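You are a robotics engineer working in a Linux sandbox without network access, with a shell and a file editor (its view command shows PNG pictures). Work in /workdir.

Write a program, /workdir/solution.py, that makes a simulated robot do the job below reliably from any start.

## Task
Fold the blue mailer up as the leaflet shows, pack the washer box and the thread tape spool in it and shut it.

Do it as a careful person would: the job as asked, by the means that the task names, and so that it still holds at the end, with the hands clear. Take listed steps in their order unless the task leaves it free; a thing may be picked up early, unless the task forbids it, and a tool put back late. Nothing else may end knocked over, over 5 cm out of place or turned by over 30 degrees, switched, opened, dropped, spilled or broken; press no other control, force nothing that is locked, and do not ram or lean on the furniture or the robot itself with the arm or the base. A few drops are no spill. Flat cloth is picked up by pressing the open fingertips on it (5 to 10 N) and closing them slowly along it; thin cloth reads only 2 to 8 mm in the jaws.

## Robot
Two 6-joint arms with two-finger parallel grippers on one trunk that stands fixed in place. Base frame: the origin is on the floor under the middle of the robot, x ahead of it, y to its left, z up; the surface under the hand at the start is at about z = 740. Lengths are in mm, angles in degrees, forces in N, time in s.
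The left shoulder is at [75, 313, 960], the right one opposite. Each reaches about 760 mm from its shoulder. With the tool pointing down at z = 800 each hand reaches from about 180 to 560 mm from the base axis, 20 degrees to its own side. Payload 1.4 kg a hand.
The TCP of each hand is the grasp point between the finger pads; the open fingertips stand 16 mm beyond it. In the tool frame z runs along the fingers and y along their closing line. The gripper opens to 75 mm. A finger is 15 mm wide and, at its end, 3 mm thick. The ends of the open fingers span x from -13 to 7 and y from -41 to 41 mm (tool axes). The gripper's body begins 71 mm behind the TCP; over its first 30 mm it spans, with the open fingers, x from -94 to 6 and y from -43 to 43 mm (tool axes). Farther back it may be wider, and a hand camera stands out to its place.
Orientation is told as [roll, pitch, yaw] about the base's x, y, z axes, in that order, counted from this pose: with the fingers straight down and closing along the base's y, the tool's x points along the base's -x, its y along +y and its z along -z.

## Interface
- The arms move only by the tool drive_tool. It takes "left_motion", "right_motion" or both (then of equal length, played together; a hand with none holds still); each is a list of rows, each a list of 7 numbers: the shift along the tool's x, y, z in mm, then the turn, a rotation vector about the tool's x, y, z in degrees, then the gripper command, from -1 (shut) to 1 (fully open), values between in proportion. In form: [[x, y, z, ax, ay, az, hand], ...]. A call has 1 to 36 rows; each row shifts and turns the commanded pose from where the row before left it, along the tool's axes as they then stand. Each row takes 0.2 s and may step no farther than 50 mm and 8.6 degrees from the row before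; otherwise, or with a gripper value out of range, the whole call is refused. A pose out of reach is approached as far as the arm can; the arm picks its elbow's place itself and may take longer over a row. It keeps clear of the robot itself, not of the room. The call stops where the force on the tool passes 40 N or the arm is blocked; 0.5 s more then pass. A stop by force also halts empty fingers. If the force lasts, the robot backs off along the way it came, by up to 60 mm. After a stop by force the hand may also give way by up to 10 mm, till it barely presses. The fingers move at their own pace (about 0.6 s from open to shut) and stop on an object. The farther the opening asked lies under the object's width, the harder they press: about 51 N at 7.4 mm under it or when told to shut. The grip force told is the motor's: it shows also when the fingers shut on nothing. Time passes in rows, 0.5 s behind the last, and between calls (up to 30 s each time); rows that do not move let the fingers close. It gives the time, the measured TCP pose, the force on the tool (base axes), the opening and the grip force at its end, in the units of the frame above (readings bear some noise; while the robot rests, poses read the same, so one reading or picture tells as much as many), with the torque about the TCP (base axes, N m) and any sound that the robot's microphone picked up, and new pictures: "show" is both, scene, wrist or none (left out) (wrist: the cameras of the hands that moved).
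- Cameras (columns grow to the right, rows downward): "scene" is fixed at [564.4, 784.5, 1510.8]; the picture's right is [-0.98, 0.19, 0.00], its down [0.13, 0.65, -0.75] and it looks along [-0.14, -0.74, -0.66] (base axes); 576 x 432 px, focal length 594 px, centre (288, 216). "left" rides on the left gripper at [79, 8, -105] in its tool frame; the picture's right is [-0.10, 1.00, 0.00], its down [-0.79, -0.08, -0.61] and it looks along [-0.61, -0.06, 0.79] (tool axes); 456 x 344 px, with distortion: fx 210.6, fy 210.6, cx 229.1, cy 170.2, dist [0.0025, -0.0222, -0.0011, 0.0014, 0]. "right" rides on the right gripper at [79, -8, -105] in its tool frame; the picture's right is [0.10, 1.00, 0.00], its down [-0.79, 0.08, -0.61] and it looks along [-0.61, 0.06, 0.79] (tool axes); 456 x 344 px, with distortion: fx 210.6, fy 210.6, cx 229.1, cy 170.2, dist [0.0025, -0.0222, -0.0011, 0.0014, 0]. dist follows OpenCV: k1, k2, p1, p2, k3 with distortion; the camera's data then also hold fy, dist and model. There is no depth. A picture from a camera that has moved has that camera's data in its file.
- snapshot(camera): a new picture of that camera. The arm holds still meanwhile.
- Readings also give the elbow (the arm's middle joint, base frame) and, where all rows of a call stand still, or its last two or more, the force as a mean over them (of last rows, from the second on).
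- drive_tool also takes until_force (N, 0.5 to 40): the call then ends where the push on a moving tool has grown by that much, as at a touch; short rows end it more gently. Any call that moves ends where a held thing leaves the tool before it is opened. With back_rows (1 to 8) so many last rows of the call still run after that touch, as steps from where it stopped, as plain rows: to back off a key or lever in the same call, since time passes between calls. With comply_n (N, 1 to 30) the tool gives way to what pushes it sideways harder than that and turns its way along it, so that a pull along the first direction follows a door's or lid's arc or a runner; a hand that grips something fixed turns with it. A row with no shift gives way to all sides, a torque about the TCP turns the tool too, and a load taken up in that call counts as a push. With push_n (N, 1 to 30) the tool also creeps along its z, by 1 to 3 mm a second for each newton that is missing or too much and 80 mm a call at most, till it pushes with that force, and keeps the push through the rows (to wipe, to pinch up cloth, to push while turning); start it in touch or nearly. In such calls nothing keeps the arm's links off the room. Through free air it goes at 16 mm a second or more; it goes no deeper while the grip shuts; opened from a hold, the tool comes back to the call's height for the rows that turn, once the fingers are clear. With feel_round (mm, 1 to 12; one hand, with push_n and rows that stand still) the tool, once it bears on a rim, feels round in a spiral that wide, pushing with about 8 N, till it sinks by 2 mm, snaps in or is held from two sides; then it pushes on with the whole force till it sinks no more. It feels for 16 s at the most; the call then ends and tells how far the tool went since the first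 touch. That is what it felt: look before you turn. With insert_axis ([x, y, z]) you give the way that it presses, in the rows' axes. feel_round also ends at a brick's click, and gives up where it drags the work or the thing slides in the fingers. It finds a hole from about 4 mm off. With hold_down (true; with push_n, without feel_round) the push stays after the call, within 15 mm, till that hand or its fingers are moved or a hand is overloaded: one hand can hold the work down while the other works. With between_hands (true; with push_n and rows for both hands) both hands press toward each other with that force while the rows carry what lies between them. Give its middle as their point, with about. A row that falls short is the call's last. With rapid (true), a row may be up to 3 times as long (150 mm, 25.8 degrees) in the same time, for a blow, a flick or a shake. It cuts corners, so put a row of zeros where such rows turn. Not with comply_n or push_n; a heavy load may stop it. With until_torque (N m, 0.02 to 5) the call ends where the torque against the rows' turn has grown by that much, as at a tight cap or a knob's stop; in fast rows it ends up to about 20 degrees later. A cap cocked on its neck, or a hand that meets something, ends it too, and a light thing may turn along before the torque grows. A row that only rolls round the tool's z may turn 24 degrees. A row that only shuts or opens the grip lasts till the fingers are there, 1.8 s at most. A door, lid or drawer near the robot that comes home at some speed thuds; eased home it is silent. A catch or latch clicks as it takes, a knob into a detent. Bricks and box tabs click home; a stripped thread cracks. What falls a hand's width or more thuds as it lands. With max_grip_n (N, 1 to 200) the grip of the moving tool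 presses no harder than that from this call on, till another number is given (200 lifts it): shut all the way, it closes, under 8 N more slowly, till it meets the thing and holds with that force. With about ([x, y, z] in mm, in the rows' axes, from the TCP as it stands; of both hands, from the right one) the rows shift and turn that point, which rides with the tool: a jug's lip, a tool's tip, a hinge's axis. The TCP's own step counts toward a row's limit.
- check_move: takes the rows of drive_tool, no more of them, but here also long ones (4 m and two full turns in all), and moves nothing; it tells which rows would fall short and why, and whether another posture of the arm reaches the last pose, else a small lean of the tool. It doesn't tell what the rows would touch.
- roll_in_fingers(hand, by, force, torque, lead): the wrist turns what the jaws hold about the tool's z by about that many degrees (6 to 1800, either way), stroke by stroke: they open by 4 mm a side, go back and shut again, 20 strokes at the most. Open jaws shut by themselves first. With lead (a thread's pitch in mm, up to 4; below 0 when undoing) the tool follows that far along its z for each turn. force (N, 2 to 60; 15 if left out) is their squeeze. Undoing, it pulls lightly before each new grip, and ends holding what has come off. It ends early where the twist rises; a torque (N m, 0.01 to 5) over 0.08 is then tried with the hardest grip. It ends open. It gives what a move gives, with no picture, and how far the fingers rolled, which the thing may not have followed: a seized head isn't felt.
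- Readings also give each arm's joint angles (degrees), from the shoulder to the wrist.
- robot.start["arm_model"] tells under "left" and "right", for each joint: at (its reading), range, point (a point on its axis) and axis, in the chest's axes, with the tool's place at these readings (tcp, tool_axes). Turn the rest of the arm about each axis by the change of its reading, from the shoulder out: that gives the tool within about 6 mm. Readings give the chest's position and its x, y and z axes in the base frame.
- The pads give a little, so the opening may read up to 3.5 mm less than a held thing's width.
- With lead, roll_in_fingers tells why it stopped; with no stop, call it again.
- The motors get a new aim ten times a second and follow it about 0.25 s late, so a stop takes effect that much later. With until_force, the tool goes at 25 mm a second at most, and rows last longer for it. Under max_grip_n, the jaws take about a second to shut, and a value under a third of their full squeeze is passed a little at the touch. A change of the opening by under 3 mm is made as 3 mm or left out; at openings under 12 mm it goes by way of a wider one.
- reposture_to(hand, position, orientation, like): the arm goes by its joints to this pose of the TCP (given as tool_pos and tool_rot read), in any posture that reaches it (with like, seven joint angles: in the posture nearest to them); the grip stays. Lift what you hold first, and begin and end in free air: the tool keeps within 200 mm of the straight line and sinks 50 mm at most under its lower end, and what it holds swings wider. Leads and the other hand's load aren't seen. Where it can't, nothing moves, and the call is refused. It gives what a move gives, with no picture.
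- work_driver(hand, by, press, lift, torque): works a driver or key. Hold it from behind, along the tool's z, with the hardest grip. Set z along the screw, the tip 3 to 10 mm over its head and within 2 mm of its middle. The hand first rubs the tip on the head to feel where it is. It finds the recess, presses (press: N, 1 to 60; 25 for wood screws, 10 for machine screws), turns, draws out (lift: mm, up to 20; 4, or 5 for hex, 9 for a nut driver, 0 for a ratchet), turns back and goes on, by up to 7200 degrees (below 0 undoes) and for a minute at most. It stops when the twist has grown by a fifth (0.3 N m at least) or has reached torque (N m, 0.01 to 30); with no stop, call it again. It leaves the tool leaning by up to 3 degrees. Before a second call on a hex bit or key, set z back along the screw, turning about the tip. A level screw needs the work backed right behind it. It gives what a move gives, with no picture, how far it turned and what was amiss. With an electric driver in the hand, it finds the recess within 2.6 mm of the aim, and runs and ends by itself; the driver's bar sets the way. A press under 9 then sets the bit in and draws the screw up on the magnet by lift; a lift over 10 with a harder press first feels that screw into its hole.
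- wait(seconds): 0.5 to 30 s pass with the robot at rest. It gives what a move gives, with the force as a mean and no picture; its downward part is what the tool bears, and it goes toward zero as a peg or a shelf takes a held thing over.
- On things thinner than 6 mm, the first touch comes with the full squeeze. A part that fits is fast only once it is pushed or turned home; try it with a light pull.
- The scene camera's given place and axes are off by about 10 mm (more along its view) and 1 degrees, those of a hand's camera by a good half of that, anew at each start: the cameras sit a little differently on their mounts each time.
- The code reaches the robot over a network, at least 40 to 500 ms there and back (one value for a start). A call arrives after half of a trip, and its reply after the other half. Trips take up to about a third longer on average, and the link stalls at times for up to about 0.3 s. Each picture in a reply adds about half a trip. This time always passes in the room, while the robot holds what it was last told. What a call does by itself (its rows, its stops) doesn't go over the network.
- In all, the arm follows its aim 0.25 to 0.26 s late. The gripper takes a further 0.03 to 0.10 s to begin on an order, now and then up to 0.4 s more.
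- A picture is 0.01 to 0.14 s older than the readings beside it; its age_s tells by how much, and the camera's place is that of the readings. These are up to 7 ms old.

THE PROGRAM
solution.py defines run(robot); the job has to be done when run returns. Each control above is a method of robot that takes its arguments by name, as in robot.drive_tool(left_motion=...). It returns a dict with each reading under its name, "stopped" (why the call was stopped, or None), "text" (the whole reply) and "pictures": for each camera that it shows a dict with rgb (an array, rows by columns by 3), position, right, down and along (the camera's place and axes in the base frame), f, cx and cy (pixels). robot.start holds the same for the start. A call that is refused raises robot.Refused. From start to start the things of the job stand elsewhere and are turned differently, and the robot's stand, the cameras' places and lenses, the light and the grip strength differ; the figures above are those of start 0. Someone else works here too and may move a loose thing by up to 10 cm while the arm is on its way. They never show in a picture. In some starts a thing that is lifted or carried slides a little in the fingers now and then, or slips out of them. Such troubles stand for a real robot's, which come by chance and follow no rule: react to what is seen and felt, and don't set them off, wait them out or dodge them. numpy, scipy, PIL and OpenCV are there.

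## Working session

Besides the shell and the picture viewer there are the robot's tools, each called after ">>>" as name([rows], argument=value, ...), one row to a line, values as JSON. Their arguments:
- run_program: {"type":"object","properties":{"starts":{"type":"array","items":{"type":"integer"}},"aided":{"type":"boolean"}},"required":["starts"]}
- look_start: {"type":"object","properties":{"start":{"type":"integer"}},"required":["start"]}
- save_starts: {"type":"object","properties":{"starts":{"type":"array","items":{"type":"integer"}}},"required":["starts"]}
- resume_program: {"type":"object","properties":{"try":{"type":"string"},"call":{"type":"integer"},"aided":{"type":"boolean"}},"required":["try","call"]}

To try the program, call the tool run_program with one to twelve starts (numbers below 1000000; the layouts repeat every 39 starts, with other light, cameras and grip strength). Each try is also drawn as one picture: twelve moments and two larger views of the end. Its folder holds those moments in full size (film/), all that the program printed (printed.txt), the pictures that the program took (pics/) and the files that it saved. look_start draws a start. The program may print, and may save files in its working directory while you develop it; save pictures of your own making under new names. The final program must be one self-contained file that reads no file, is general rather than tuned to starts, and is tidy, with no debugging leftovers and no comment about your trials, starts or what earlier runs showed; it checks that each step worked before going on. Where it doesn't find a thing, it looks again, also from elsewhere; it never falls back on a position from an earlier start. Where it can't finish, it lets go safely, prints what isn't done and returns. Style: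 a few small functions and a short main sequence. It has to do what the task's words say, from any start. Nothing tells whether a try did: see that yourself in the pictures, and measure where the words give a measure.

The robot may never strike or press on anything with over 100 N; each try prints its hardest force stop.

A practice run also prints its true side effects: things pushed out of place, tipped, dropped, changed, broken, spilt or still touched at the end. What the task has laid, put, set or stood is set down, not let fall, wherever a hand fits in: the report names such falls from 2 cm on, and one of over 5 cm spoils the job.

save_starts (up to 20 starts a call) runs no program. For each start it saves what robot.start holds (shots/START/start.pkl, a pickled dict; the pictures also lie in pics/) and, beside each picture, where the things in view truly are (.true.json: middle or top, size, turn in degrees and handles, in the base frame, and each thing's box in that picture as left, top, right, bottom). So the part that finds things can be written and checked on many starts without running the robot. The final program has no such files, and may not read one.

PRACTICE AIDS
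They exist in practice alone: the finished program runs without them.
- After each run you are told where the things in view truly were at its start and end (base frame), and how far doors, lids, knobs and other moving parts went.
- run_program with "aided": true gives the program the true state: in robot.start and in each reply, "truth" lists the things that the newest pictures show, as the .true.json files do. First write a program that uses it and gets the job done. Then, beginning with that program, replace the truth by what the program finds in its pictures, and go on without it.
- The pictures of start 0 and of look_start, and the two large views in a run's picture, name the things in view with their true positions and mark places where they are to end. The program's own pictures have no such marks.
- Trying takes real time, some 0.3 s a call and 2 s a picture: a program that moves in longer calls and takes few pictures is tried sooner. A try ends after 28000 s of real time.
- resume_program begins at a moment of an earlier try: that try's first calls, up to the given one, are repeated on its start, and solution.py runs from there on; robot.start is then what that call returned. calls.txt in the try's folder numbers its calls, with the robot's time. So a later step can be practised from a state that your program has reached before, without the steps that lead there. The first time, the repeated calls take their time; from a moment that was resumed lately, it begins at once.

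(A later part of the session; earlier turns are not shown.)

```bash
cd /workdir/src; cat model.py cell.py
```

```text
# ---------------------------------------------------------------- the mailer
# Its frame lies under the middle of the floor panel, with x to the right and y toward the lid.
# A wall is 1 (back) or -1 (front).

THICK = 3.0
WALL = {1: "back", -1: "front"}


def mirrored(points):
    return [(-x, y) for x, y in points[::-1]]


def build_panels():
    """name -> (parent, point on the crease, crease axis, outline), in the flat blank's frame."""
    across = {
        "floor": (None, 0, [(88.2, -53.9), (88.2, 53.9)]),
        "front": ("floor", -53.9, [(0.1, -100.9), (5.5, -102.4), (9.5, -106.4), (11, -111.9), (85, -111.9),
                                   (85, -53.9)]),
        "back": ("floor", 53.9, [(85, 53.9), (85, 111.9)]),
        "lid": ("back", 111.9, [(77, 111.9), (77, 216.6)]),
        "flap": ("lid", 216.6, [(73, 216.6), (73, 244), (71, 254), (65.4, 262.4), (57, 268), (47, 270)]),
    }
    ear = [(85, 57.5), (131, 57.5), (134.6, 61), (134.6, 94), (110, 108), (85, 110)]
    sides = {
        "outer": ("floor", 88.2, [(88.2, -54.5), (146.2, -54.5), (146.2, 54.5), (88.2, 54.5)]),
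        "top": ("outer", 146.2, [(146.2, -51), (153.2, -51), (153.2, 51), (146.2, 51)]),
        "inner": ("top", 153.2, [(153.2, -51), (208, -48), (208, 48), (153.2, 51)]),
        "front ear": ("front", 85, [(x, -y) for x, y in ear[::-1]]),
        "back ear": ("back", 85, ear),
        "wing": ("lid", 77, [(77, 114), (87, 117), (97, 123), (108, 133), (118, 146), (126, 160), (126, 193),
                             (77, 210)]),
    }
    panels = {name: (parent, (0, y), (np.sign(y), 0), half + mirrored(half))
              for name, (parent, y, half) in across.items()}
    for side in NAME:
        for name, (parent, x, outline) in sides.items():
            panels[named(side, name)] = (named(side, parent) if parent in sides else parent, (side * x, 0),
                                         (0, -side), outline if side > 0 else mirrored(outline))
    return panels


def named(side, part):
    return f"{NAME[side]} {part}"


def panel_at(points):
    """Which panel, counted from 1, lies at these points of the flat blank."""
    i = np.clip(np.nan_to_num(points[..., :2]) * 2 + 600, 0, 1199).round().astype(int)
    return LAYOUT[i[..., 1], i[..., 0]]


def build_rims():
    """The panels' outlines in short pieces: each piece's panel, its two ends and its outward normal."""
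    layout, pieces = np.zeros((1200, 1200), np.uint8), []
    for index, (*_, outline) in enumerate(PANELS.values()):
        corners = np.c_[outline, np.zeros(len(outline))]
        cv2.fillPoly(layout, [np.int32(corners[:, :2] * 2 + 600.5)], index + 1)
        for a, b in zip(corners, np.roll(corners, -1, 0)):
            line = np.linspace(a, b, int(norm(b - a) / 9) + 2)
            pieces += [(index, p, q, np.cross(unit(b - a), UP)) for p, q in zip(line, line[1:])]
    return layout, *map(np.array, zip(*pieces))


PANELS = build_panels()
LAYOUT, RIM_PANEL, RIM_START, RIM_END, RIM_NORMAL = build_rims()
RIM_CORNERS = np.stack([RIM_START, RIM_END, RIM_END + THICK * UP, RIM_START + THICK * UP], 1)
RIM_IS_CUT = panel_at((RIM_START + RIM_END) / 2 + RIM_NORMAL) == 0


def panel_frames(angles):
    """Where each panel's flat coordinates lie in the mailer's frame, at these crease angles."""
    frames = {None: np.eye(4)}
    for name, (parent, point, axis, _) in PANELS.items():
        frames[name] = frames[parent] @ hinge([*point, THICK / 2], [*axis, 0], angles.get(name, 0))
    return np.array([frames[name] for name in PANELS])


# ---------------------------------------------------------------- the robot at work

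class Trouble(Exception):
    """A step has gone wrong."""


def check(condition, otherwise):
    if not condition:
        raise Trouble(otherwise)


def sided(box, side):
    """The mailer's frame, mirrored so that x points to this side."""
    return box @ np.diag([side, 1, 1, 1])


def home(box, side):
    """Where a hand waits beside the mailer, and sees all of it."""
    return aim(sided(box, side), [190, -50, 150], [.62, -.2, .75], [0, -1, 0], 75, pace=40)


class Cell:
    """The robot, and what it knows of the table and the things on it."""

    def __init__(self, robot):
        self.robot, self.arms = robot, {side: Arm(side, robot.start) for side in NAME}
        self.angles, self.goods, self.sights, self.lays = dict.fromkeys(PANELS, 0), {}, [], []
        self.clicked, self.tries, self.free_half = False, 0, 1
        self.box = self.table = self.bench = self.edge_pose = self.turning = self.holder = self.grip = self.held = None

    def listen(self, reply):
        self.clicked |= "click" in str(reply.get("heard"))
        return reply

    def take_in(self, reply):
        self.listen(reply)
        for arm in self.arms.values():
            arm.read(reply)
        if self.holder:
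            self.box = flat(*place(self.arms[self.holder].pose() @ self.grip))

    def play(self, legs, options):
        """Drives the arms along legs, each an aim for either or both. Gives those left over if a call ends early."""
        rows, owners, held = {side: [] for side in legs[0]}, [], {side: arm.aim for side, arm in self.arms.items()}
        for index, leg in enumerate(legs):
            owners += [index] * max(self.arms[side].count(each) for side, each in leg.items())
            for side, each in leg.items():
                rows[side] += self.arms[side].rows(each, owners.count(index))
        for first in range(0, len(owners), 36):
            motions = {NAME[side] + "_motion": each[first:first + 36] for side, each in rows.items()}
            reply = self.robot.drive_tool(**motions, **options)
            self.take_in(reply)
            stop, row = reply["stopped"], re.search(r"(?:stopped in|the arm can:) row (\d+)", reply["text"])
            if stop or row:
                legs = legs[owners[first + (int(row[1]) - 1 if row else 0)]:]
                legs = [{**held, **leg} for leg in legs] if stop else legs
                for side, each in legs[0].items():
                    self.arms[side].restart(each.gap)
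                check(not stop or "left the tool" in stop, stop)
                near = all(norm(self.arms[side].pose() - each.pose) < 15 for side, each in legs[0].items())
                return legs[1:] if near and not stop else legs
        return []

    def move(self, ways, **options):
        """Takes the hands through their lists of aims, in step with each other."""
        count = max(map(len, ways.values()))
        legs = [{side: way[min(i, len(way) - 1)] for side, way in ways.items()} for i in range(count)]
        for _ in range(7):
            legs, options = self.play(legs, options), {}
            if not legs:
                return
        raise Trouble("a hand can't get to its place")

    def go(self, side, *aims, **options):
        self.move({side: aims}, **options)

    def rest(self, ways):
        """Takes the hands along these ways to their waiting places."""
        self.move({side: [*way, home(self.bench, side)] for side, way in ways.items()})
        for side in ways:
            self.arms[side].restart(75, self.arms[side].lead)

    def wait(self, seconds):
        self.take_in(self.robot.wait(seconds=seconds))

    def hold(self, side):
        """From now on the mailer goes with this hand, or with none."""
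        self.holder = side
        if side:
            self.grip, self.held = inv(self.arms[side].pose()) @ self.box, self.arms[side].aim

    def work(self, *aims):
        """Moves the free hand while the holding one bears up against its push."""
        def braced(each):
            point, level = each.pose[:3, 3], each.load[:3] * [1, 1, 0]
            _, back, up = apply(inv(self.box), point)
            lever = self.box[:3, 1] * (back - 54) * (up > 80)
            torque = np.cross(point - self.held.pose[:3, 3], level) + np.cross(lever, each.load[:3] - level)
            return Aim(self.held.pose, self.held.gap, self.held.load - np.r_[level, torque], each.pace)
        self.move({-self.holder: aims, self.holder: [braced(each) for each in aims]})

    def view(self, side):
        reply = self.listen(self.robot.snapshot(camera=NAME[side]))
        return View(self.arms[side], self.arms[-side], reply["pictures"][NAME[side]])

    def tour(self, F, stations):
        """Both hands' views from these stations, each a point and the directions of wrist and camera."""
        views = []
        for station in stations:
            self.move({side: [aim(F @ np.diag([side, 1, 1, 1]), *station, 75, pace=45)] for side in NAME})
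            views += [self.view(side) for side in NAME]
        return views

    def see_blank(self, views):
        """Finds the flat blank in these views, and learns the arms' errors from all that has been seen of it."""
        pose = search_mailer(views, self.box, {}, ())[0]
        self.sights.append([sight(view, pose) for view in views])
        self.lays = calibrate(self.arms, self.sights, self.lays + [pose])
        self.box, self.table = self.lays[-1], Table([view for view, *_ in self.sights[0]], self.lays[0])

    def look(self, *guesses):
        """Finds the mailer and its angles with the free hands' cameras, given likely angles of the worked creases."""
        views, worked = [self.view(side) for side in NAME if side != self.holder], guesses[0] if guesses else {}
        found = [search_mailer(views, self.box, {**self.angles, **guess}, worked) for guess in guesses or [{}]]
        pose, angles, _ = min(found, key=lambda each: each[2])
        doubts = {crease: 15 if crease in worked else 3 for crease in PANELS if crease != "floor"}
        self.box, self.angles = fit_mailer(views, pose, angles, doubts)
        self.hold(self.holder)
        return views
```

```bash
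cd /workdir/src; cat vision.py
```

```text
# ---------------------------------------------------------------- vision

def shrunk(image, factor):
    return cv2.resize(image, None, fx=1 / factor, fy=1 / factor, interpolation=cv2.INTER_AREA)


def grown(mask, by):
    disc = cv2.getStructuringElement(cv2.MORPH_ELLIPSE, (2 * by + 1, 2 * by + 1))
    return cv2.dilate(np.uint8(mask), disc) > 0


def regrown(mask, *amounts):
    """The mask grown, or shrunk where an amount is below zero, by each amount in turn."""
    for by in amounts:
        mask = grown(mask, by) if by > 0 else ~grown(~mask, -by)
    return mask


class View:
    """A hand's picture, rid of distortion."""

    def __init__(self, arm, other, picture):
        self.arm, self.gap, self.other = arm, arm.opening, copy(other)
        self.q = inverse(arm.side, camera_frame(picture) @ inv(arm.told_mount))
        self.K = np.array([[picture["f"], 0, picture["cx"]], [0, picture["fy"], picture["cy"]], [0, 0, 1]])
        self.rgb = cv2.undistort(picture["rgb"], self.K, np.array(picture["dist"]))

    @cached_property
    def known(self):
        """The pixels that neither a hand nor the dark robot covers."""
        to_camera = inv(self.pose()) @ self.other.pose()
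        hands = [apply(inv(self.arm.mount), part) for part in finger_parts(self.gap) + HAND[:1]]
        hands += [apply(to_camera, part) for part in finger_parts(self.other.opening) + HAND]
        dark = (self.rgb.max(2) < 60) & (self.tint(2, 0) < self.arm.cast - .25)
        hidden = (self.paint(hands) > 0) | (cv2.blur(np.float32(dark), (5, 5)) > .7) | ~self.rgb.any(2)
        return np.float32(~grown(hidden, 4))

    @cached_property
    def blue(self):
        return self.matte(self.tint(2, 0) > self.arm.cast - .18)

    def tint(self, a, b):
        """By what share one colour channel outweighs another."""
        rgb = cv2.GaussianBlur(np.float32(self.rgb), (0, 0), .6)
        return (rgb[..., a] - rgb[..., b]) / (rgb[..., a] + rgb[..., b] + 6)

    def matte(self, mask):
        """The mask with soft edges, where the colour is a mixture of the colours on either side."""
        def around(core):
            core = np.float32(core)[..., None]
            return cv2.GaussianBlur(rgb * core, (0, 0), 1.5) / (cv2.GaussianBlur(core, (0, 0), 1.5)[..., None] + 1e-9)
        rgb = np.float32(self.rgb)
        inner, outer = around(mask), around(~grown(mask, 1) | ~mask & regrown(mask, 1, -2))
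        share = ((rgb - outer) * (inner - outer)).sum(2) / (((inner - outer) ** 2).sum(2) + 1)
        return np.float32(np.where(grown(mask, 2) & grown(~mask, 1), np.clip(share, 0, 1), mask))

    def pose(self):
        return self.arm.pose(self.q) @ frame(turn(self.arm.errors[12:], 1)) @ self.arm.mount

    def pixels(self, points, zoom=1):
        """Where points in the camera's frame show."""
        rays = points[..., :2] / np.maximum(points[..., 2:], 8)
        return (rays * self.K.diagonal()[:2] + self.K[:2, 2] + .5) * zoom - .5

    def canvas(self, zoom):
        return np.zeros(np.int32(np.array(self.rgb.shape[:2]) * zoom), np.uint8)

    def paint(self, solids, zoom=1):
        """The silhouette of convex sets of points in the camera's frame."""
        image = self.canvas(zoom)
        for solid in solids:
            if solid[:, 2].max() > 8:
                cv2.fillPoly(image, [cv2.convexHull(np.int32(self.pixels(solid, zoom) * 16))], 255, shift=4)
        return image

    def paint_mailer(self, frames, zoom=1):
        """Where panels, placed in the camera's frame, would show blue: on their faces, but not on cut edges."""
        own = frames[RIM_PANEL]
        corners = RIM_CORNERS @ own[:, :3, :3].transpose(0, 2, 1) + own[:, None, :3, 3]
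        pixels, image = np.int32(self.pixels(corners, zoom) * 16), self.canvas(zoom)
        middles, back = corners.mean(1), inv(frames)
        for index, height in enumerate(back[:, 2, 3]):
            cv2.fillPoly(image, [pixels[RIM_PANEL == index, 3 if height > THICK / 2 else 0]], 255, shift=4)
        cuts = np.flatnonzero(RIM_IS_CUT & (np.einsum("nij,nj,ni->n", own[:, :3, :3], RIM_NORMAL, middles) < 0))
        rays, eye = middles[cuts] @ back[:, :3, :3].transpose(0, 2, 1), back[:, None, :3, 3]
        reach, panels = (THICK / 2 - eye[..., 2]) / (rays[..., 2] + 1e-9), np.arange(len(frames))[:, None]
        hides = (reach > 0) & (reach < .99) & (panel_at(eye + reach[..., None] * rays) == panels + 1)
        cv2.fillPoly(image, pixels[cuts[~(hides & (panels != RIM_PANEL[cuts])).any(0)]], 0, shift=4)
        return image

    def point_at(self, pixel, height):
        """The point at this height over the table that shows at this pixel."""
        camera = self.pose()
        ray = camera[:3, :3] @ inv(self.K) @ [*pixel, 1]
        return camera[:3, 3] + ray * (TABLE + height - camera[2, 3]) / min(ray[2], -.01)

    def from_above(self, image, height=0):
        """An image of this view as it maps onto the table's grid."""
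        points = apply(inv(self.pose()), GRID + height * UP)
        mapped = cv2.remap(np.float32(image), np.float32(self.pixels(points)), None, cv2.INTER_LINEAR)
        return mapped * (points[..., 2] > 8)


def align(scenes, spread, step, blurs):
    """The parameters, expected within spread of zero, with which painted images match seen ones best, and the
    information that the images give on them. A scene is a seen image, where it is known, a function that paints
    it and the parameters that this takes. A step moves the painted edges by about a pixel."""
    v, prior = np.zeros(len(spread)), np.diag(np.power(spread, -2.))
    for blur in blurs:
        information, pull = np.zeros_like(prior), -prior @ v
        for seen, known, paint, used in scenes:
            def painted(change=0):
                return shrunk(paint((v + change)[used], 4 / blur), 4) * weight / 255

            def soft(image):
                return cv2.GaussianBlur(image, (0, 0), 1).ravel()
            weight = shrunk(known, blur)
            miss = soft(shrunk(seen * known, blur) - painted())
            J = np.array([soft(painted(h) - painted(-h)) / h.sum() / 2 for h in np.diag(step)[used] * blur / 2])
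            weighted = J * .5 * min(blur, 3) ** 3 / (1 + (miss / .35) ** 2) ** 2
            information[np.ix_(used, used)] += weighted @ J.T
            pull[used] += weighted @ miss
        v = v + np.linalg.solve(information + prior, pull)
    return v, information


def find_mount(views):
    """Where the camera truly sits on the hand, from the open fingers, which are dark in all these views."""
    view, light = views[0], np.float32(np.max([v.rgb.max(2) for v in views], 0))
    parts, mount = finger_parts(view.gap)[:-2], view.arm.mount
    around, within = (f(cv2.blur(light, (2, 2)), np.ones((7, 7))) for f in (cv2.dilate, cv2.erode))
    dark = np.where(around - within > 60, np.clip((around - light) / (around - within + 1), 0, 1), light < 110)
    known = grown(view.paint([apply(inv(mount), part) for part in parts[:-4]]), 22)
    known[int(len(known) * .62):] = False

    def paint(v, zoom):
        return view.paint([apply(inv(mount @ twist(v)), part) for part in parts], zoom)
    v, _ = align([(np.float32(dark), np.float32(known), paint, range(6))], [5, 5, 5, .5, .5, .5],
                 [.7, .7, 1.5, .3, .3, .8], (8, 8, 8, 4, 4, 2, 2, 1, 1, 1))
    return mount @ twist(v)


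def search_mailer(views, pose, likely, creases):
    """The mailer's rough pose, the rough angles of these creases and their mismatch, by ever smaller trials.
    It takes a clearly better match to bring a crease far from its likely angle."""
    scenes, angles = [(view, inv(view.pose()), shrunk(view.blue, 2), shrunk(view.known, 2)) for view in views], likely

    def mismatch(pose, angles):
        frames, doubt = pose @ panel_frames(angles), sum(min(abs(angles[c] - likely[c]) / 130, .3) for c in creases)
        return (1 + doubt) * np.mean([(known * (seen - view.paint_mailer(to_camera @ frames, .5) / 255) ** 2).sum()
                                      for view, to_camera, seen, known in scenes])
    moves = np.vstack([np.zeros(3), np.eye(3), -np.eye(3)])
    for step in [40] * 5 + [20] * 5 + [10] * 4 + [5] * 3:
        poses = [pose @ twist(step * np.array([x, y, 0, 0, 0, yaw / 3])) for x, y, yaw in moves]
        pose = min(poses, key=lambda each: mismatch(each, angles) + step * (each is not poses[0]))
    for step, crease in product((40, 20, 10), creases):
        tries = [{**angles, crease: np.clip(angles[crease] + d * step, 0, 135)} for d in (0, -2, -1, 1, 2)]
        angles = min(tries, key=lambda each: mismatch(pose, each))
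    return pose, angles, mismatch(pose, angles)


def agreement(view, painted, seen):
    """The share of the painted and the nearby seen pixels that coincide."""
    painted = painted > 127
    return (view.known * seen * painted).sum() / ((view.known * np.maximum(seen, painted) * grown(painted, 10)).sum() + 20)


def fit_mailer(views, pose, angles, doubts):
    """The mailer's pose on the table and its crease angles, of which those in doubts may be off by so much."""
    n = 3 + len(doubts)

    def state(v):
        return pose @ twist([*v[:2], 0, 0, 0, v[2]]), {**angles, **{c: angles[c] + d for c, d in zip(doubts, v[3:])}}

    def scene(index, view):
        def paint(v, zoom):
            placed, bent = state(v)
            return view.paint_mailer(twist(v[n:]) @ to_camera @ placed @ panel_frames(bent), zoom)
        to_camera = inv(view.pose())
        return view.blue, view.known, paint, np.r_[:n, n + 6 * index:n + 6 * index + 6]
    v, _ = align([scene(*each) for each in enumerate(views)],
                 [30, 30, 12, *doubts.values()] + [1, 1, 1, .25, .25, .25] * len(views),
                 [1.5, 1.5, .7] + [2] * len(doubts) + [1.5, 1.5, 3, .3, .3, .7] * len(views), (8, 8, 8, 4, 4, 2, 2, 1))
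    return state(v)


def sight(view, pose):
    """The view, the flat blank's frame as the camera sees it, and the weight of that."""
    seen, frames = inv(view.pose()) @ pose, panel_frames({})
    scene = view.blue, view.known, lambda v, zoom: view.paint_mailer(seen @ twist(v) @ frames, zoom), range(6)
    v, information = align([scene], [20, 20, 10, 2.5, 2.5, 4], [1.2, 1.2, 1.5, .6, .6, .5], (8, 8, 8, 8, 4, 4, 2, 2, 1, 1))
    doubt = 1.5 * inv(information + 1e-4 * np.eye(6)) + np.diag([1, 1, 1, .2, .2, .2]) ** 2
    return view, seen @ twist(v), np.linalg.cholesky(inv(doubt)).T


ERROR_SPREAD = np.array([.4, 1, 1, 2, .8, 2.5, 3, 3, 3, .3, .7, .2, .3, .3, .3])      # joints, stand, camera's turn


def calibrate(arms, groups, poses):
    """Sets the arms' errors so that the sights of each group agree on where the blank lay, and gives these poses."""
    def misses(v):
        arms[1].errors, arms[-1].errors = v[:15], v[15:30]
        offs = [(inv(view.pose() @ seen) @ flat(*lay), weight)
                for group, lay in zip(groups, v[30:].reshape(-1, 3)) for view, seen, weight in group]
        return np.ravel([weight @ np.r_[off[:3, 3], rotvec(off[:3, :3])] for off, weight in offs])
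    v = np.concatenate([arms[1].errors, arms[-1].errors, *map(place, poses)])
    prior, miss = np.diag([*ERROR_SPREAD ** -2] * 2 + [1e-6] * (len(v) - 30)), misses(v)
    J = np.array([misses(v + h) - miss for h in np.eye(len(v)) / 10]) * 10
    for usual in (3000, 300, 100, 30, 20, 20, 20):
        weighted = J / np.repeat(1 + ((miss.reshape(-1, 6) ** 2).sum(1) / usual) ** 2, 6)
        v = v - np.linalg.solve(weighted @ J.T + prior, weighted @ miss + prior @ v)
        miss = misses(v)
    return [flat(*lay) for lay in v[30:].reshape(-1, 3)]


# ---------------------------------------------------------------- the table, as a grid of cells

CELL = 4
GRID = np.dstack([*np.mgrid[60:860:CELL, -640:760:CELL], np.full((200, 350), TABLE)])


def mosaic(views, images, height=0):
    """The mean of these views' images on the table's grid, and where any of them knows the table."""
    weights = [v.from_above(v.known, height) / norm(GRID - v.pose()[:3, 3], axis=2) ** 4 for v in views]
    total = sum(weights)
    return sum(w * v.from_above(i, height) for w, v, i in zip(weights, views, images)) / (total + 1e-20), total > 0


def footprint(pose):
    """The cells that the flat blank covers at this pose."""
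    return panel_at(apply(inv(pose), GRID)) > 0


def find_blank(views):
    """The rough pose of the flat blank, by its outline in the views' blue, or None."""
    blue, known = mosaic(views, [v.blue for v in views])
    around = np.dstack([*np.mgrid[-280:281:CELL, -280:281:CELL], np.zeros((141, 141))])
    best = (0, None)
    for yaw in range(-180, 180, 4):
        shape = np.float32(panel_at(around @ turn(UP, yaw)) > 0)
        score = cv2.filter2D(np.float32((2 * blue - 1) * known), -1, shape / shape.sum(), borderType=0)
        best = max(best, (score.max(), flat(*GRID.reshape(-1, 3)[score.argmax(), :2], yaw)), key=lambda b: b[0])
    return best[1] if best[0] > .35 else None


def wood(view, ring):
    """How much each pixel looks like the table's top in this ring of cells, which is yellower than the floor."""
    _, green, blue = cv2.split(cv2.blur(np.float32(view.rgb), (3, 3)))
    yellow, tint = green - blue, view.tint(1, 2)
    seen = ring & (view.from_above(view.known) > .9) & (view.from_above(yellow) > 15)
    if seen.sum() < 400:
        return None
    level, hue = (np.percentile(view.from_above(image)[seen], 65) for image in (yellow, tint))
    return np.clip(yellow / level * 2.5 - 1.1, 0, 1) * (tint < hue + .08)


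class Table:
    """The table's near edge, and how far each cell lies from any edge or large thing."""

    def __init__(self, views, blank):
        under = grown(footprint(blank), 3)
        tops = {view: top for view in views if (top := wood(view, grown(under, 25) & ~under)) is not None}
        bare, yellow = mosaic(tops, tops.values())[0] > .4, mosaic(views, [view.tint(1, 2) for view in views])[0]
        cloth = regrown(yellow > np.median(yellow[bare]) + .06, 4, -13, 11)
        free = regrown(under | bare, -2, 13, -11) & ~cloth
        self.room = CELL * cv2.distanceTransform(np.uint8(free), cv2.DIST_L2, 5)
        for _ in range(2):
            top, known = mosaic(tops, tops.values())
            used = known & ~under & (norm(GRID - blank[:3, 3], axis=2) < 520)
            self.inward, self.edge = max(self.edges(GRID[used], top[used]), key=lambda edge: edge[0])[1:]
            tops = {view: top for view, top in tops.items() if self.depth(view.pose()[:3, 3]) > 0} or tops

    @staticmethod
    def edges(points, top):
        """For each direction, the sharpest step from no table to table along it."""
        for heading in range(-80, 81):
            inward = np.array([cos(heading), sin(heading), 0])
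            bins = np.int32(np.clip(points @ inward / CELL, 0, 150))
            sums, counts = (np.convolve(np.bincount(bins, w, 151), np.ones(5), "valid") for w in (top, None))
            steps = (sums[5:] / (counts[5:] + 60) + (counts[:-5] - sums[:-5]) / (counts[:-5] + 60))[10:120]
            yield steps.max(), inward, (steps.argmax() + 15) * CELL

    def depth(self, points):
        """How far points lie within the near edge."""
        return np.asarray(points) @ self.inward - self.edge

    def room_at(self, points):
        cells = np.round((np.asarray(points)[..., :2] - GRID[0, 0, :2]) / CELL)
        return self.room[tuple(np.int32(np.clip(cells, 0, np.array(self.room.shape) - 1)).T)]


# ---------------------------------------------------------------- the goods

class Good:
    """A thing to pack: its outline and height, the width at which it is gripped, by how much at least
    its hue differs from the mailer's, and which pixels of a view have its colour."""

    def __init__(self, name, outline, height, width, hue, shows):
        self.name, self.height, self.width, self.hue, self.shows = name, height, width, hue, shows
        self.solid, self.round = np.array([(x, y, z) for x, y in outline for z in (0, height)]), len(outline) > 4


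GOODS = (Good("thread tape spool", [(26 * cos(a), 26 * sin(a)) for a in range(0, 360, 15)], 16, 52, .05,
              lambda view: (view.blue > .5) & (view.tint(2, 1) > .08)),
         Good("washer box", list(product((-32.5, 32.5), (-22.5, 22.5))), 18, 45, -.15,
              lambda view: (view.tint(1, 0) > .08) & (view.tint(1, 2) > 0)))


def fit_good(view, good, point, unknown):
    """How well the good's outline fits what stands out from the wood near this point, and its pose then."""
    def paint(pose, zoom=1):
        return view.paint([apply(inv(view.pose()) @ pose, good.solid)], zoom)
    poses = [flat(*point[:2], yaw) for yaw in range(0, 180, 180 if good.round else 15)]
    near, warmth = grown(paint(poses[0]), 25) & ~unknown, view.tint(0, 2)
    seen = view.matte((warmth < np.percentile(warmth[near], 75) - .11) & ~unknown)
    pose = max(poses, key=lambda each: agreement(view, paint(each), seen))
    scene = seen, view.known * ~unknown, lambda v, zoom: paint(pose @ twist([*v[:3], 0, 0, v[3]]), zoom), range(4)
    v, _ = align([scene], [15, 15, 2, .1 if good.round else 15], [1.5, 1.5, 1.5, 3], (4, 4, 4, 2, 2, 2, 1, 1))
    pose = pose @ twist([*v[:3], 0, 0, v[3]])
    return agreement(view, paint(pose), seen), pose


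def find_good(views, good, table, frames):
    """The good's pose on the table, beside the mailer whose panels lie at these frames, or None."""
    blobs = []
    for view in views:
        mailer = grown(view.paint_mailer(inv(view.pose()) @ frames), 5)
        _, _, stats, middles = cv2.connectedComponentsWithStats(np.uint8(grown(good.shows(view) * view.known * ~mailer, 2)))
        for area, middle in zip(stats[1:, 4], middles[1:]):
            point = view.point_at(middle, good.height - 4)
            if 500 < area * (norm(point - view.pose()[:3, 3]) / view.K[0, 0]) ** 2 < 9000 and table.room_at(point) > 8:
                blobs.append((area, view, point, mailer))
    for _, view, point, mailer in sorted(blobs, key=lambda blob: -blob[0])[:8]:
        fit, pose = fit_good(view, good, point, mailer)
        if fit > .72:
            return flat(*place(pose))
    return None


def find_inside(views, good, box):
    """Where in the open box the good lies, in the box's frame, or None."""
    points, shares = apply(inv(box), GRID), []
    for view in views:
        hue = view.tint(2, 1)
        odd = (hue - np.median(hue[view.blue * view.known > .9])) / good.hue > 1
        within = view.from_above(odd, good.height + THICK) * (abs(points[..., :2]) < [70, 46]).all(2)
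        shares.append(cv2.blur(within, (11, 11)))
    share = np.max(shares, 0)
    return points.reshape(-1, 3)[share.argmax()] if share.max() > .5 else None
```

```bash
cd /workdir/src; sed -n 1,420p steps.py
```

```text
# ---------------------------------------------------------------- looking round

STANDS = [frame(p=shift) @ flat(0, 0, -90) for shift in ((0, 0, 0), (60, 120, 60), (90, -60, 60))]
SURVEY = (([340, 350, 230], [0, -.2, 1], [1, -.2, 0]), ([140, 380, 230], [.25, -.2, 1], [1, -.2, 0]),
          ([260, 450, 220], [0, -.35, 1], [0, -1, 0]))
WORK_VIEWS = (([130, -40, 110], [.15, -.5, .85], [0, -1, 0]), ([135, 0, 150], [0, -.2, 1], [1, 0, 0]),
              ([190, 20, 120], [.55, .1, .83], [-1, 0, 0]), ([130, 0, 120], [.5, 0, .85], [1, 0, 0]),
              ([190, -50, 150], [.62, -.2, .75], [0, -1, 0]))


def survey(cell):
    """Finds the blank, the table and the goods, and chooses where to work."""
    views = []
    for stand in STANDS:
        views += cell.tour(stand, SURVEY)
        for arm in cell.arms.values():
            own = [view for view in views if view.arm is arm]
            tints = np.array([view.tint(2, 0) for view in own])
            arm.mount, arm.cast = find_mount(own), np.median([arm.cast, *tints[tints > .17]])
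        if (blank := find_blank(views)) is not None:
            break
    check(blank is not None, "the blank isn't to be seen")
    cell.box = blank
    cell.see_blank(views)
    cell.goods = {good: find_good(views, good, cell.table, cell.box @ panel_frames({})) for good in GOODS}
    cell.bench, cell.edge_pose = choose_bench(cell.table), choose_edge_pose(cell.table)
    cell.turning = choose_turning_place(cell.table, cell.box, cell.edge_pose)


def choose_bench(table):
    """The pose for folding: between the arms, well on the table, and with room for the right forearm."""
    def amiss(bench):
        rooms = table.depth(bench[:3, 3]), *table.room_at(apply(bench, [[70, 0, 0], [260, 130, 0]]))
        return abs(bench[1, 3]) + np.maximum(np.subtract([80, 60, 50], rooms), 0) @ [9, 9, 3]
    return min((flat(400, y, -90 + y / 10) for y in range(-160, 61, 4)), key=amiss)


def at_edge(table, x, yaw):
    """The blank's pose with its front wall over the table's edge, this far along the edge."""
    overhang = 22 + 28 * abs(table.inward[1])       # an edge that runs along the trunk leaves the hand less room
    out = table.depth(turn(UP, yaw) @ FRONT_RIM) + overhang
    return flat(*(x * np.cross(UP, table.inward) - out * table.inward)[:2], yaw)


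def crowding(table, points):
    """About how many of these points lie on or beside something that stands on the table."""
    return np.sum(np.clip(1 - table.room_at(points) / 20, 0, 1) * (table.depth(points) > 35))


def choose_edge_pose(table):
    """The pose at the edge that leaves the arms the most leeway for swinging the floor up."""
    def score(box):
        rim = apply(box, RIM_START)
        aims = [(-1, each) for each in swing_aims(box)] + [(1, hold_back_wall(box, height)) for height in (5, 60)]
        ease = min(15, *(joint_leeway(side, each.pose) for side, each in aims))
        gap = min(70, rim[RIM_START[:, 1] < 54, 0].min() - 110, *(trunk_gap(each.pose) for _, each in aims))
        return ease + gap / 3 - abs(place(box)[2] - square) / 10 - crowding(table, rim) / 3
    square = np.degrees(np.arctan2(-table.inward[0], table.inward[1]))
    return max((at_edge(table, x, square + d) for x in range(-100, 440, 20) for d in range(-28, 29, 4)), key=score)


# ---------------------------------------------------------------- sliding the blank

MIDDLE = frame(p=[0, 50, 0])
PRESS_POINTS = [(0, -60), (0, 20), (0, 100), (0, 210)] + [(s * x, y) for s in NAME for x, y in ((150, 0), (60, 165), (60, -50))]


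def route(box, goal, turning):
    """The blank's poses after each stroke on its way to the goal. A wide turn is made at the turning place."""
    here, end, lays = place(box @ MIDDLE), place(goal @ MIDDLE), []
    while not lays or norm(way) > 1:
        way = end - here
        way[2] = (way[2] + 180) % 360 - 180
        if abs(way[2]) > 30:
            way[:2] = turning[:2] - here[:2]
            way[2] *= norm(way[:2]) < 90
        here = here + way / max(1, norm(way[:2]) / 80, abs(way[2]) / 22)
        lays.append(flat(*here) @ inv(MIDDLE))
    return lays


def choose_turning_place(table, box, goal):
    """Where to turn the blank, so that it sweeps nothing away and doesn't hang far over the edge."""
    def cost(turning):
        lays = route(box, goal, turning)
        rims = np.vstack([apply(lay, RIM_START) for lay in lays])
        return len(lays) + crowding(table, rims) / 3 + np.sum(table.depth(rims) < -50) / 15
    middle, along = apply(goal, MIDDLE[:3, 3]), np.cross(UP, table.inward)
    return min((middle + x * along + y * table.inward for x in range(-200, 41, 40) for y in range(0, 101, 20)), key=cost)


def press(side, point, height, force=(0, 0, 0), pace=25):
    """Closed fingertips over a point of the table, leaning back as far as the reach asks."""
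    reach = (point - shoulder(side)) * [1, 1, 0]
    wrist = UP - unit(reach) * np.interp(norm(reach), [380, 650], [0, .8]) + [0, -.25 * side, 0]
    return aim(np.eye(4), point + height * UP, wrist, [-.3, -side, 0], force=force, pace=pace)


def choose_press_points(table, box, target):
    """For each hand where a stroke starts and ends, allowing for slip: far apart, on the table and within reach."""
    def ease(side, ends):
        poses = [press(side, end, 5).pose for end in ends]
        return min(*(leeway(side, pose) for pose in poses), *(table.room_at(ends) - 25),
                   *(440 - table.depth(apply(pose, np.vstack(HAND))).max() for pose in poses))

    def score(pair):
        (right, _, right_ease), (left, _, left_ease) = pair
        gap = clearance(press(1, right[0], 5).pose, apply(press(-1, left[0], 5).pose, np.vstack(HAND)))
        gap = min(gap - 60, (left - right)[:, 1].min() - 70)
        return 30 * min(right_ease, left_ease, gap / 3, 10) + norm(left[0] - right[0])
    ends = [np.array([apply(pose, [*point, 0]) for pose in (box, target)]) for point in PRESS_POINTS]
    ends = [np.array([start, end + (end - start) * (.15 + 9 / max(norm(end - start), 6))]) for start, end in ends]
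    options = [[(each, side, ease(side, each)) for each in ends] for side in NAME]
    return {side: each for each, side, _ in max(product(*options), key=score)}


def stroke(cell, target):
    """Presses on the blank with both hands and slides it toward the target."""
    points, ways = choose_press_points(cell.table, cell.box, target), {}
    for side, (start, end) in points.items():
        pull = 3.5 * (end - start) / max(norm(end - start), 10) - 9 * UP
        ways[side] = [press(side, start, 70, pace=45), press(side, start, 8), press(side, start, 4, -9 * UP, 10),
                      press(side, start, 4, pull), press(side, end, 4, pull, 12), press(side, end, 5, pace=10),
                      press(side, end, 30, pace=15), press(side, end - [0, 70 * side, 0], 130, pace=40).opened(75)]
    cell.move(ways)
    cell.box = target
    cell.see_blank([cell.view(side) for side in NAME])


def lies_at_edge(cell):
    off = place(inv(cell.edge_pose) @ cell.box)
    out = cell.table.inward @ (apply(cell.box, FRONT_RIM) - apply(cell.edge_pose, FRONT_RIM))
    return abs(off[0]) < 20 and abs(off[2]) < 5 and abs(out) < 7


def slide_to_edge(cell):
    for _ in range(20):
        along = cell.edge_pose[:3, 3] @ np.cross(UP, cell.table.inward)
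        cell.edge_pose = at_edge(cell.table, along, place(cell.edge_pose)[2])
        if lies_at_edge(cell):
            return
        stroke(cell, route(cell.box, cell.edge_pose, cell.turning)[0])
    raise Trouble("the blank doesn't slide to the table's edge")


def measure_arms(cell):
    """Learns the arms' errors in the postures of the work."""
    cell.see_blank(cell.tour(cell.bench, WORK_VIEWS))


# ---------------------------------------------------------------- front and back wall

FRONT_RIM, SLOPE, SWING = np.array([-50, -112, 0]), 67, 104      # where the finger hooks, how steeply, how far


def walled(box, side, wall, angle):
    """A wall's frame: x along its crease toward this side, y into the box and z up the wall."""
    R = [[1, 0, 0], [0, -wall * sin(angle), wall * cos(angle)], [0, cos(angle), sin(angle)]]
    return sided(box, side) @ frame(R, [0, wall * 53.9, 1.5])


def tipped(box, angle):
    """The mailer's frame with the floor swung up about the back crease."""
    return box @ hinge([0, 53.9, 1.5], [-1, 0, 0], angle)


def hold_back_wall(box, height, force=0):
    back = np.interp(place(box)[2], [-115, -98], [.58, .44])
    return aim(box, [55, 84, height], [.56, back, .6], [1, 0, 0], force=[0, 0, -force])


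def hook(box, angle, force=0):
    """The left hand's lower finger under the front wall, with the floor swung up by this angle."""
    def ray(a):
        return np.array([0, -cos(a), sin(a)])
    slope = np.interp(angle, [10, 45], [SLOPE, 60])
    point = apply(tipped(np.eye(4), angle), FRONT_RIM) - 25 * ray(max(angle, slope))
    push = force * (ray(angle + 90) - ray(angle) * (angle < slope))
    return aim(box, point, ray(slope), [-1, 0, 0], 72, UP, push, pace=14)


def under_rim(box):
    """The left hand's way down past the front wall's rim and under it, upright at first to keep off the trunk."""
    way = ((-12, 130, 80, 40), (-12, 30, 84, 35), (-10, 0, 83, 15), (-4, -13, 74, 10), (8, -26, SLOPE, 10))
    return [aim(box, FRONT_RIM + [0, y, z], [0, -cos(slope), sin(slope)], [-1, 0, 0], 72, UP, pace=pace)
            for y, z, slope, pace in way]


def wall_grip(box, side, angle, gap=0, press=0, torque=0, tilt=38, pace=14):
    """A hand's pinch on the front wall, which presses the box down and bends the wall inward."""
    F = walled(box, side, -1, angle)
    down = F[:3, :3].T @ [0, 0, -press]
    return aim(F, [44, 0, 34], tilted(tilt), [1, 0, 0], gap, None, down, np.cross([0, 0, -34], down) - [torque, 0, 0], pace)


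def swing_aims(box):
    """The left hand's chief poses while it swings the floor up and lays it down again."""
    return [*under_rim(box)[1:], hook(box, 50), hook(box, SWING),
            wall_grip(tipped(box, 57), -1, 5, tilt=24), wall_grip(box, -1, 72, tilt=24)]


def pinches_card(cell, side):
    return 1 < cell.arms[side].opening < 7


def swing_floor(cell):
    """Creases the back wall: the right hand holds it down, and the left one swings the floor up over it."""
    slide_to_edge(cell)
    box = cell.box
    cell.go(1, hold_back_wall(box, 12).shifted(110 * UP, 40), hold_back_wall(box, 30), hold_back_wall(box, 9),
            hold_back_wall(box, 5, 11))
    cell.go(-1, *under_rim(box), *(hook(box, angle, .7 + angle / 130) for angle in np.linspace(10, SWING, 9)))
    cell.wait(3)
    cell.go(-1, hook(box, 85), hook(box, 65), *(wall_grip(tipped(box, 57), -1, 3, gap, tilt=24) for gap in (66, 20, 0, 0)))
    check(pinches_card(cell, -1), "the front wall wasn't caught")
    lifted = hold_back_wall(box, 15)
    cell.rest({1: [hold_back_wall(box, 9), lifted, lifted.backed(60)]})


def crease_front(cell):
    """Lays the floor down by the pinched front wall, takes it to the bench and bends that wall well over."""
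    def grip(box, angle, **options):
        return wall_grip(box, -1, angle, tilt=24, **options)
    box, turned = cell.box, cell.bench @ frame(turn(UP, 24))
    way = inv(box) @ turned
    way = np.r_[way[:3, 3], rotvec(way[:3, :3])]
    cell.go(-1, *(grip(tipped(box, angle), 72 - 1.2 * angle, press=1) for angle in (45, 33, 20)),
            grip(box, 74, press=2, torque=110),
            *(grip(box @ twist(way * share), 85, press=2, torque=130) for share in np.linspace(0, 1, 5)),
            *(grip(turned, angle, press=1 + angle / 50, torque=2.1 * angle) for angle in (100, 115, 128, 140)))
    cell.wait(11)
    cell.box = cell.bench @ frame(turn(UP, -10))
    cell.go(-1, grip(turned, 115, press=1, torque=100), grip(turned, 88, press=1), grip(cell.box, 88, press=1),
            grip(cell.box, 85))
    let_go(cell, -1)
    cell.look({"front": 81, "back": 45})


def let_go(cell, side, distance=70, gap=30):
    """Opens a hand and draws it back."""
    cell.hold(None)
    here = cell.arms[side].aim
    slack = Aim(here.pose, gap)
    cell.rest({side: [here.opened(here.gap), slack, slack.backed(distance), slack.backed(distance).shifted(40 * UP)]})


def crease_back(cell):
    """Bends the back wall well over by its right ear."""
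    def grip(angle, gap=0, torque=0, out=0, pace=14):
        F = walled(box, 1, 1, angle)
        down = F[:3, :3].T @ [0, 0, -torque / 108 - (torque > 0)]
        return aim(F, [104 + out, 0, 33 + out / 4], tilted(30), [-1, 0, 0], gap, None, down,
                   np.cross([0, 0, -33], down) - [torque, 0, 0], pace)
    box, rest = cell.box, cell.angles["back"]
    first = max(rest, 47) + 10
    cell.go(1, grip(80, 45, out=90, pace=40), grip(first, 45, out=45, pace=30), grip(first, 45, pace=20),
            grip(first), grip(first))
    check(pinches_card(cell, 1), "the back wall wasn't caught")
    cell.go(1, *(grip(angle, torque=4 * (angle - max(rest, angle / 2))) for angle in np.linspace(first + 15, 140, 5)))
    cell.wait(11)
    cell.rest({1: [grip(110, torque=100), grip(84), grip(84, 30), grip(84, 30, out=45, pace=30),
                   grip(84, 30, out=90, pace=40)]})
    cell.look({"back": 78})


def take_front_wall(cell, side):
    """One hand takes the box by its front wall and holds it at the bench."""
    if cell.holder == side:
        return
    if cell.holder:
        let_go(cell, cell.holder)
        cell.look()
    around = wall_grip(cell.box, side, cell.angles["front"], 36, pace=20)
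    cell.go(side, around.backed(70).shifted(50 * UP, 40), around.backed(45), around, around.opened(0),
            wall_grip(cell.box, side, 88, press=1), wall_grip(cell.bench, side, 88, press=2))
    check(pinches_card(cell, side), "the front wall wasn't caught")
    cell.box, cell.angles["front"] = cell.bench, 88
    cell.hold(side)
    cell.look()


def back_to_bench(cell):
    """Slides the box back if it has wandered from the bench."""
    off = place(inv(cell.bench) @ cell.box)
    if norm(off[:2]) > 25 or abs(off[2]) > 8:
        take_front_wall(cell, -1)
        let_go(cell, -1)
        cell.look()


# ---------------------------------------------------------------- ears and sides

def fold_ear(cell, side, wall):
    """Pokes an ear far inward, so that it springs back to square. At first its wall comes along."""
    def poke(angle, force=0, clear=0):
        F = walled(cell.box, side, wall, np.interp(angle, [70, 110], [90, rest]))
        normal = np.array([-sin(angle), cos(angle), 0])
        height = np.interp(angle, [40, 70, 130], [25, 17, 8]) if wall > 0 else 17
        lean = np.interp(angle, [0, 60, 150], [-.05, .05, .45])
        return aim(F, [85 + 36 * cos(angle), 36 * sin(angle), height] - (5 + clear) * normal,
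                   tilted(np.interp(height, [17, 25], [35, 41])) + [0, lean, 0], [-1, 0, 0],
                   force=force * (normal - .35 * UP * (angle > 95)), pace=14)
    take_front_wall(cell, -side)
    ear, rest = named(side, WALL[wall] + " ear"), cell.angles[WALL[wall]]
    before, after = poke(0, clear=12 + .7 * (90 - rest)), poke(85, clear=8)
    cell.go(side, before.backed(70, 40), before.backed(35), before,
            *(poke(angle, np.interp(angle, [0, 20, 150], [0, 1.6, 2.4])) for angle in np.linspace(20, 150, 7)))
    cell.wait(6)
    cell.rest({side: [poke(125, 1), poke(105), after, after.backed(70)]})
    cell.look({ear: 88})
    check(cell.angles[ear] > 65, "an ear doesn't stay in")


ROLL = ((45, 50, 40), (70, 48, 40), (100, 45, 39), (115, 42, 38), (130, 38, 37), (145, 33, 36), (160, 30, 32))


def on_inner_wall(raised, bent, out):
    """A point on the inner wall's outside, with the outer wall raised and the inner one bent over by these angles."""
    legs = ((58, raised), (7, raised + bent / 2), (out, raised + bent), (2, raised + bent - 90))
    return np.array([88.2, 0, 1.5]) + sum(length * tilted(90 - angle) for length, angle in legs)


def astride(F, point, tilt, gap, force=(0, 0, 0), pace=12):
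    """A hand astride a side of the box, with its inner finger at this point."""
    wrist = tilted(tilt) * cos(32) + [0, -sin(32), 0]
    return aim(F, point, wrist, [0, -1, 0], gap, tilted(90 + tilt), force, pace=pace)


def raise_side(cell, side):
    """The holding hand rolls the box a little, the other gets under the lifted side and raises it."""
    def rolled(share):
        return wall_grip(frame(p=8 * share * UP) @ box @ hinge([-side * 88.2, 0, 0], [0, -side, 0], 15 * share), -side, 88)
    box, F, under = cell.box, sided(cell.box, side), on_inner_wall(20, 15, 40)
    cell.go(-side, rolled(.5), rolled(1))
    cell.go(side, astride(F, under + [70, 0, 25], 58, 0, pace=40), astride(F, under + [40, 0, -4], 58, 0, pace=25),
            astride(F, under, 58, 0, pace=20))
    cell.go(-side, rolled(.5), wall_grip(box, -side, 88, press=3))
    cell.go(side, *(astride(F, on_inner_wall(raised, bent, 42), 55, gap, raised / 80 * tilted(-raised - bent))
                    for raised, bent, gap in ((36, 14, 0), (52, 15, 20), (68, 16, 40), (84, 20, 54))))


def rolling(box, side, bent, prop, out, raised=90, loose=0):
    """One finger props the outer wall so high up, and the other rolls the inner wall over and down."""
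    point = on_inner_wall(raised, bent, out)
    span = point - ([88.2, 0, 0] + prop * tilted(90 - raised) + 2 * tilted(180 - raised))
    return astride(sided(box, side), point + loose / 2 * unit(span), np.degrees(np.arctan2(span[2], -span[0])),
                   norm(span) + loose, np.array([-1.2 * (bent < 90), 0, -bent / 50]) * (not loose))


def around_lid(box, side, angle, gap, out=0, pace=20):
    return aim(walled(box, side, 1, angle), [62 + out, 0, 112 + out / 3], tilted(70), UP, gap, pace=pace)


def hold_upright(cell, side):
    """One hand sets the back wall upright, so that its ear is out of the way, and holds the box by the lid."""
    cell.go(side, *(around_lid(cell.box, side, *each) for each in
                    ((88, 70, 95, 40), (80, 70, 80), (80, 70), (84, 8), (92, 8), (92, 0))))
    check(pinches_card(cell, side), "the lid wasn't caught")
    cell.hold(side)


def seat_tabs(cell, side):
    """Pinches the inner wall to the outer one; then the inner finger alone drags its tabs down into their slots."""
    def inner(x, height, gap, out=0, down=0):
        return astride(F, [x, 0, height], 0, gap, [out, down / 4, -down])
    F = sided(cell.box, side)
    cell.go(side, inner(57, 24, 30, 0, 1), inner(51, 15, 36, 0, 1), inner(49, 4, 38, 0, 3))
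    height = cell.arms[side].pose()[2, 3] - TABLE + 10
    cell.go(side, *(inner(87 - gap, height, gap) for gap in (38, 24, 15, 9, 9, 9)))
    cell.work(inner(78, height, 9, 4, 2), inner(78, height, 15, 4, 3), *[inner(78, height, 15, 4.5, 16)] * 3)
    free = inner(55, height, 60)
    cell.work(inner(78, height, 15, 2, 8), inner(72, height, 22, 0, 3), free, free.shifted(75 * UP, 25))


def press_side(cell, side):
    """Presses on top of a side with the fingers' slanting edge, so that its tabs click home."""
    def top(height, force=0, pace=20):
        return aim(sided(cell.box, side), [62, -4, height], tilted(37) + [0, -.12, 0], [-1, 0, 0],
                   force=[0, 0, -force], pace=pace)
    cell.go(side, top(85).backed(45), top(80), top(62, 2, 10), top(61, 24))
    cell.wait(1.5)
    cell.rest({side: [top(61, 2), top(85), top(85).backed(45)]})


def fold_side(cell, side):
    """Raises the outer wall, and locks the inner wall over the ears."""
    def state(*angles):
        return {named(side, part): angle for part, angle in zip(("outer", "top", "inner"), angles)}
    sprung = state(52, 48, 63)
    take_front_wall(cell, -side)
    if cell.angles[named(side, "outer")] < 25:
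        cell.clicked = False
        raise_side(cell, side)
        cell.go(side, *(rolling(cell.box, side, *each) for each in ROLL[:3]))
    else:
        above = [rolling(cell.box, side, 85, 45, 39, raised, 14 * (raised < 55)) for raised in (54, 60, 75, 90)]
        cell.go(side, above[0].backed(60, 40), *above, rolling(cell.box, side, *ROLL[2]))
    cell.angles.update(sprung)
    if cell.angles[named(-side, "outer")] < 80:
        let_go(cell, -side)
        hold_upright(cell, -side)
    cell.go(side, *(rolling(cell.box, side, *each) for each in ROLL[3:]))
    cell.wait(4)
    seat_tabs(cell, side)
    press_side(cell, side)
    let_go(cell, -side, 95, 50)
    cell.angles.update(dict.fromkeys(WALL.values(), 88 if cell.clicked or cell.angles[named(-side, "outer")] > 80 else 82))
    cell.look(*[state(90, 90, 90)] if cell.clicked else [sprung, state(0, 0, 0), state(90, 80, 100)])
    check(cell.angles[named(side, "outer")] > 80, "the side has sprung open")
    check(cell.clicked or cell.tries > 1, "the tabs haven't clicked home")


# ---------------------------------------------------------------- the goods

FAR, TILTS = 660, (32, 42)
FOLDED = {crease: 90 for crease in PANELS if crease.split()[-1] not in ("floor", "lid", "flap", "wing")}
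```

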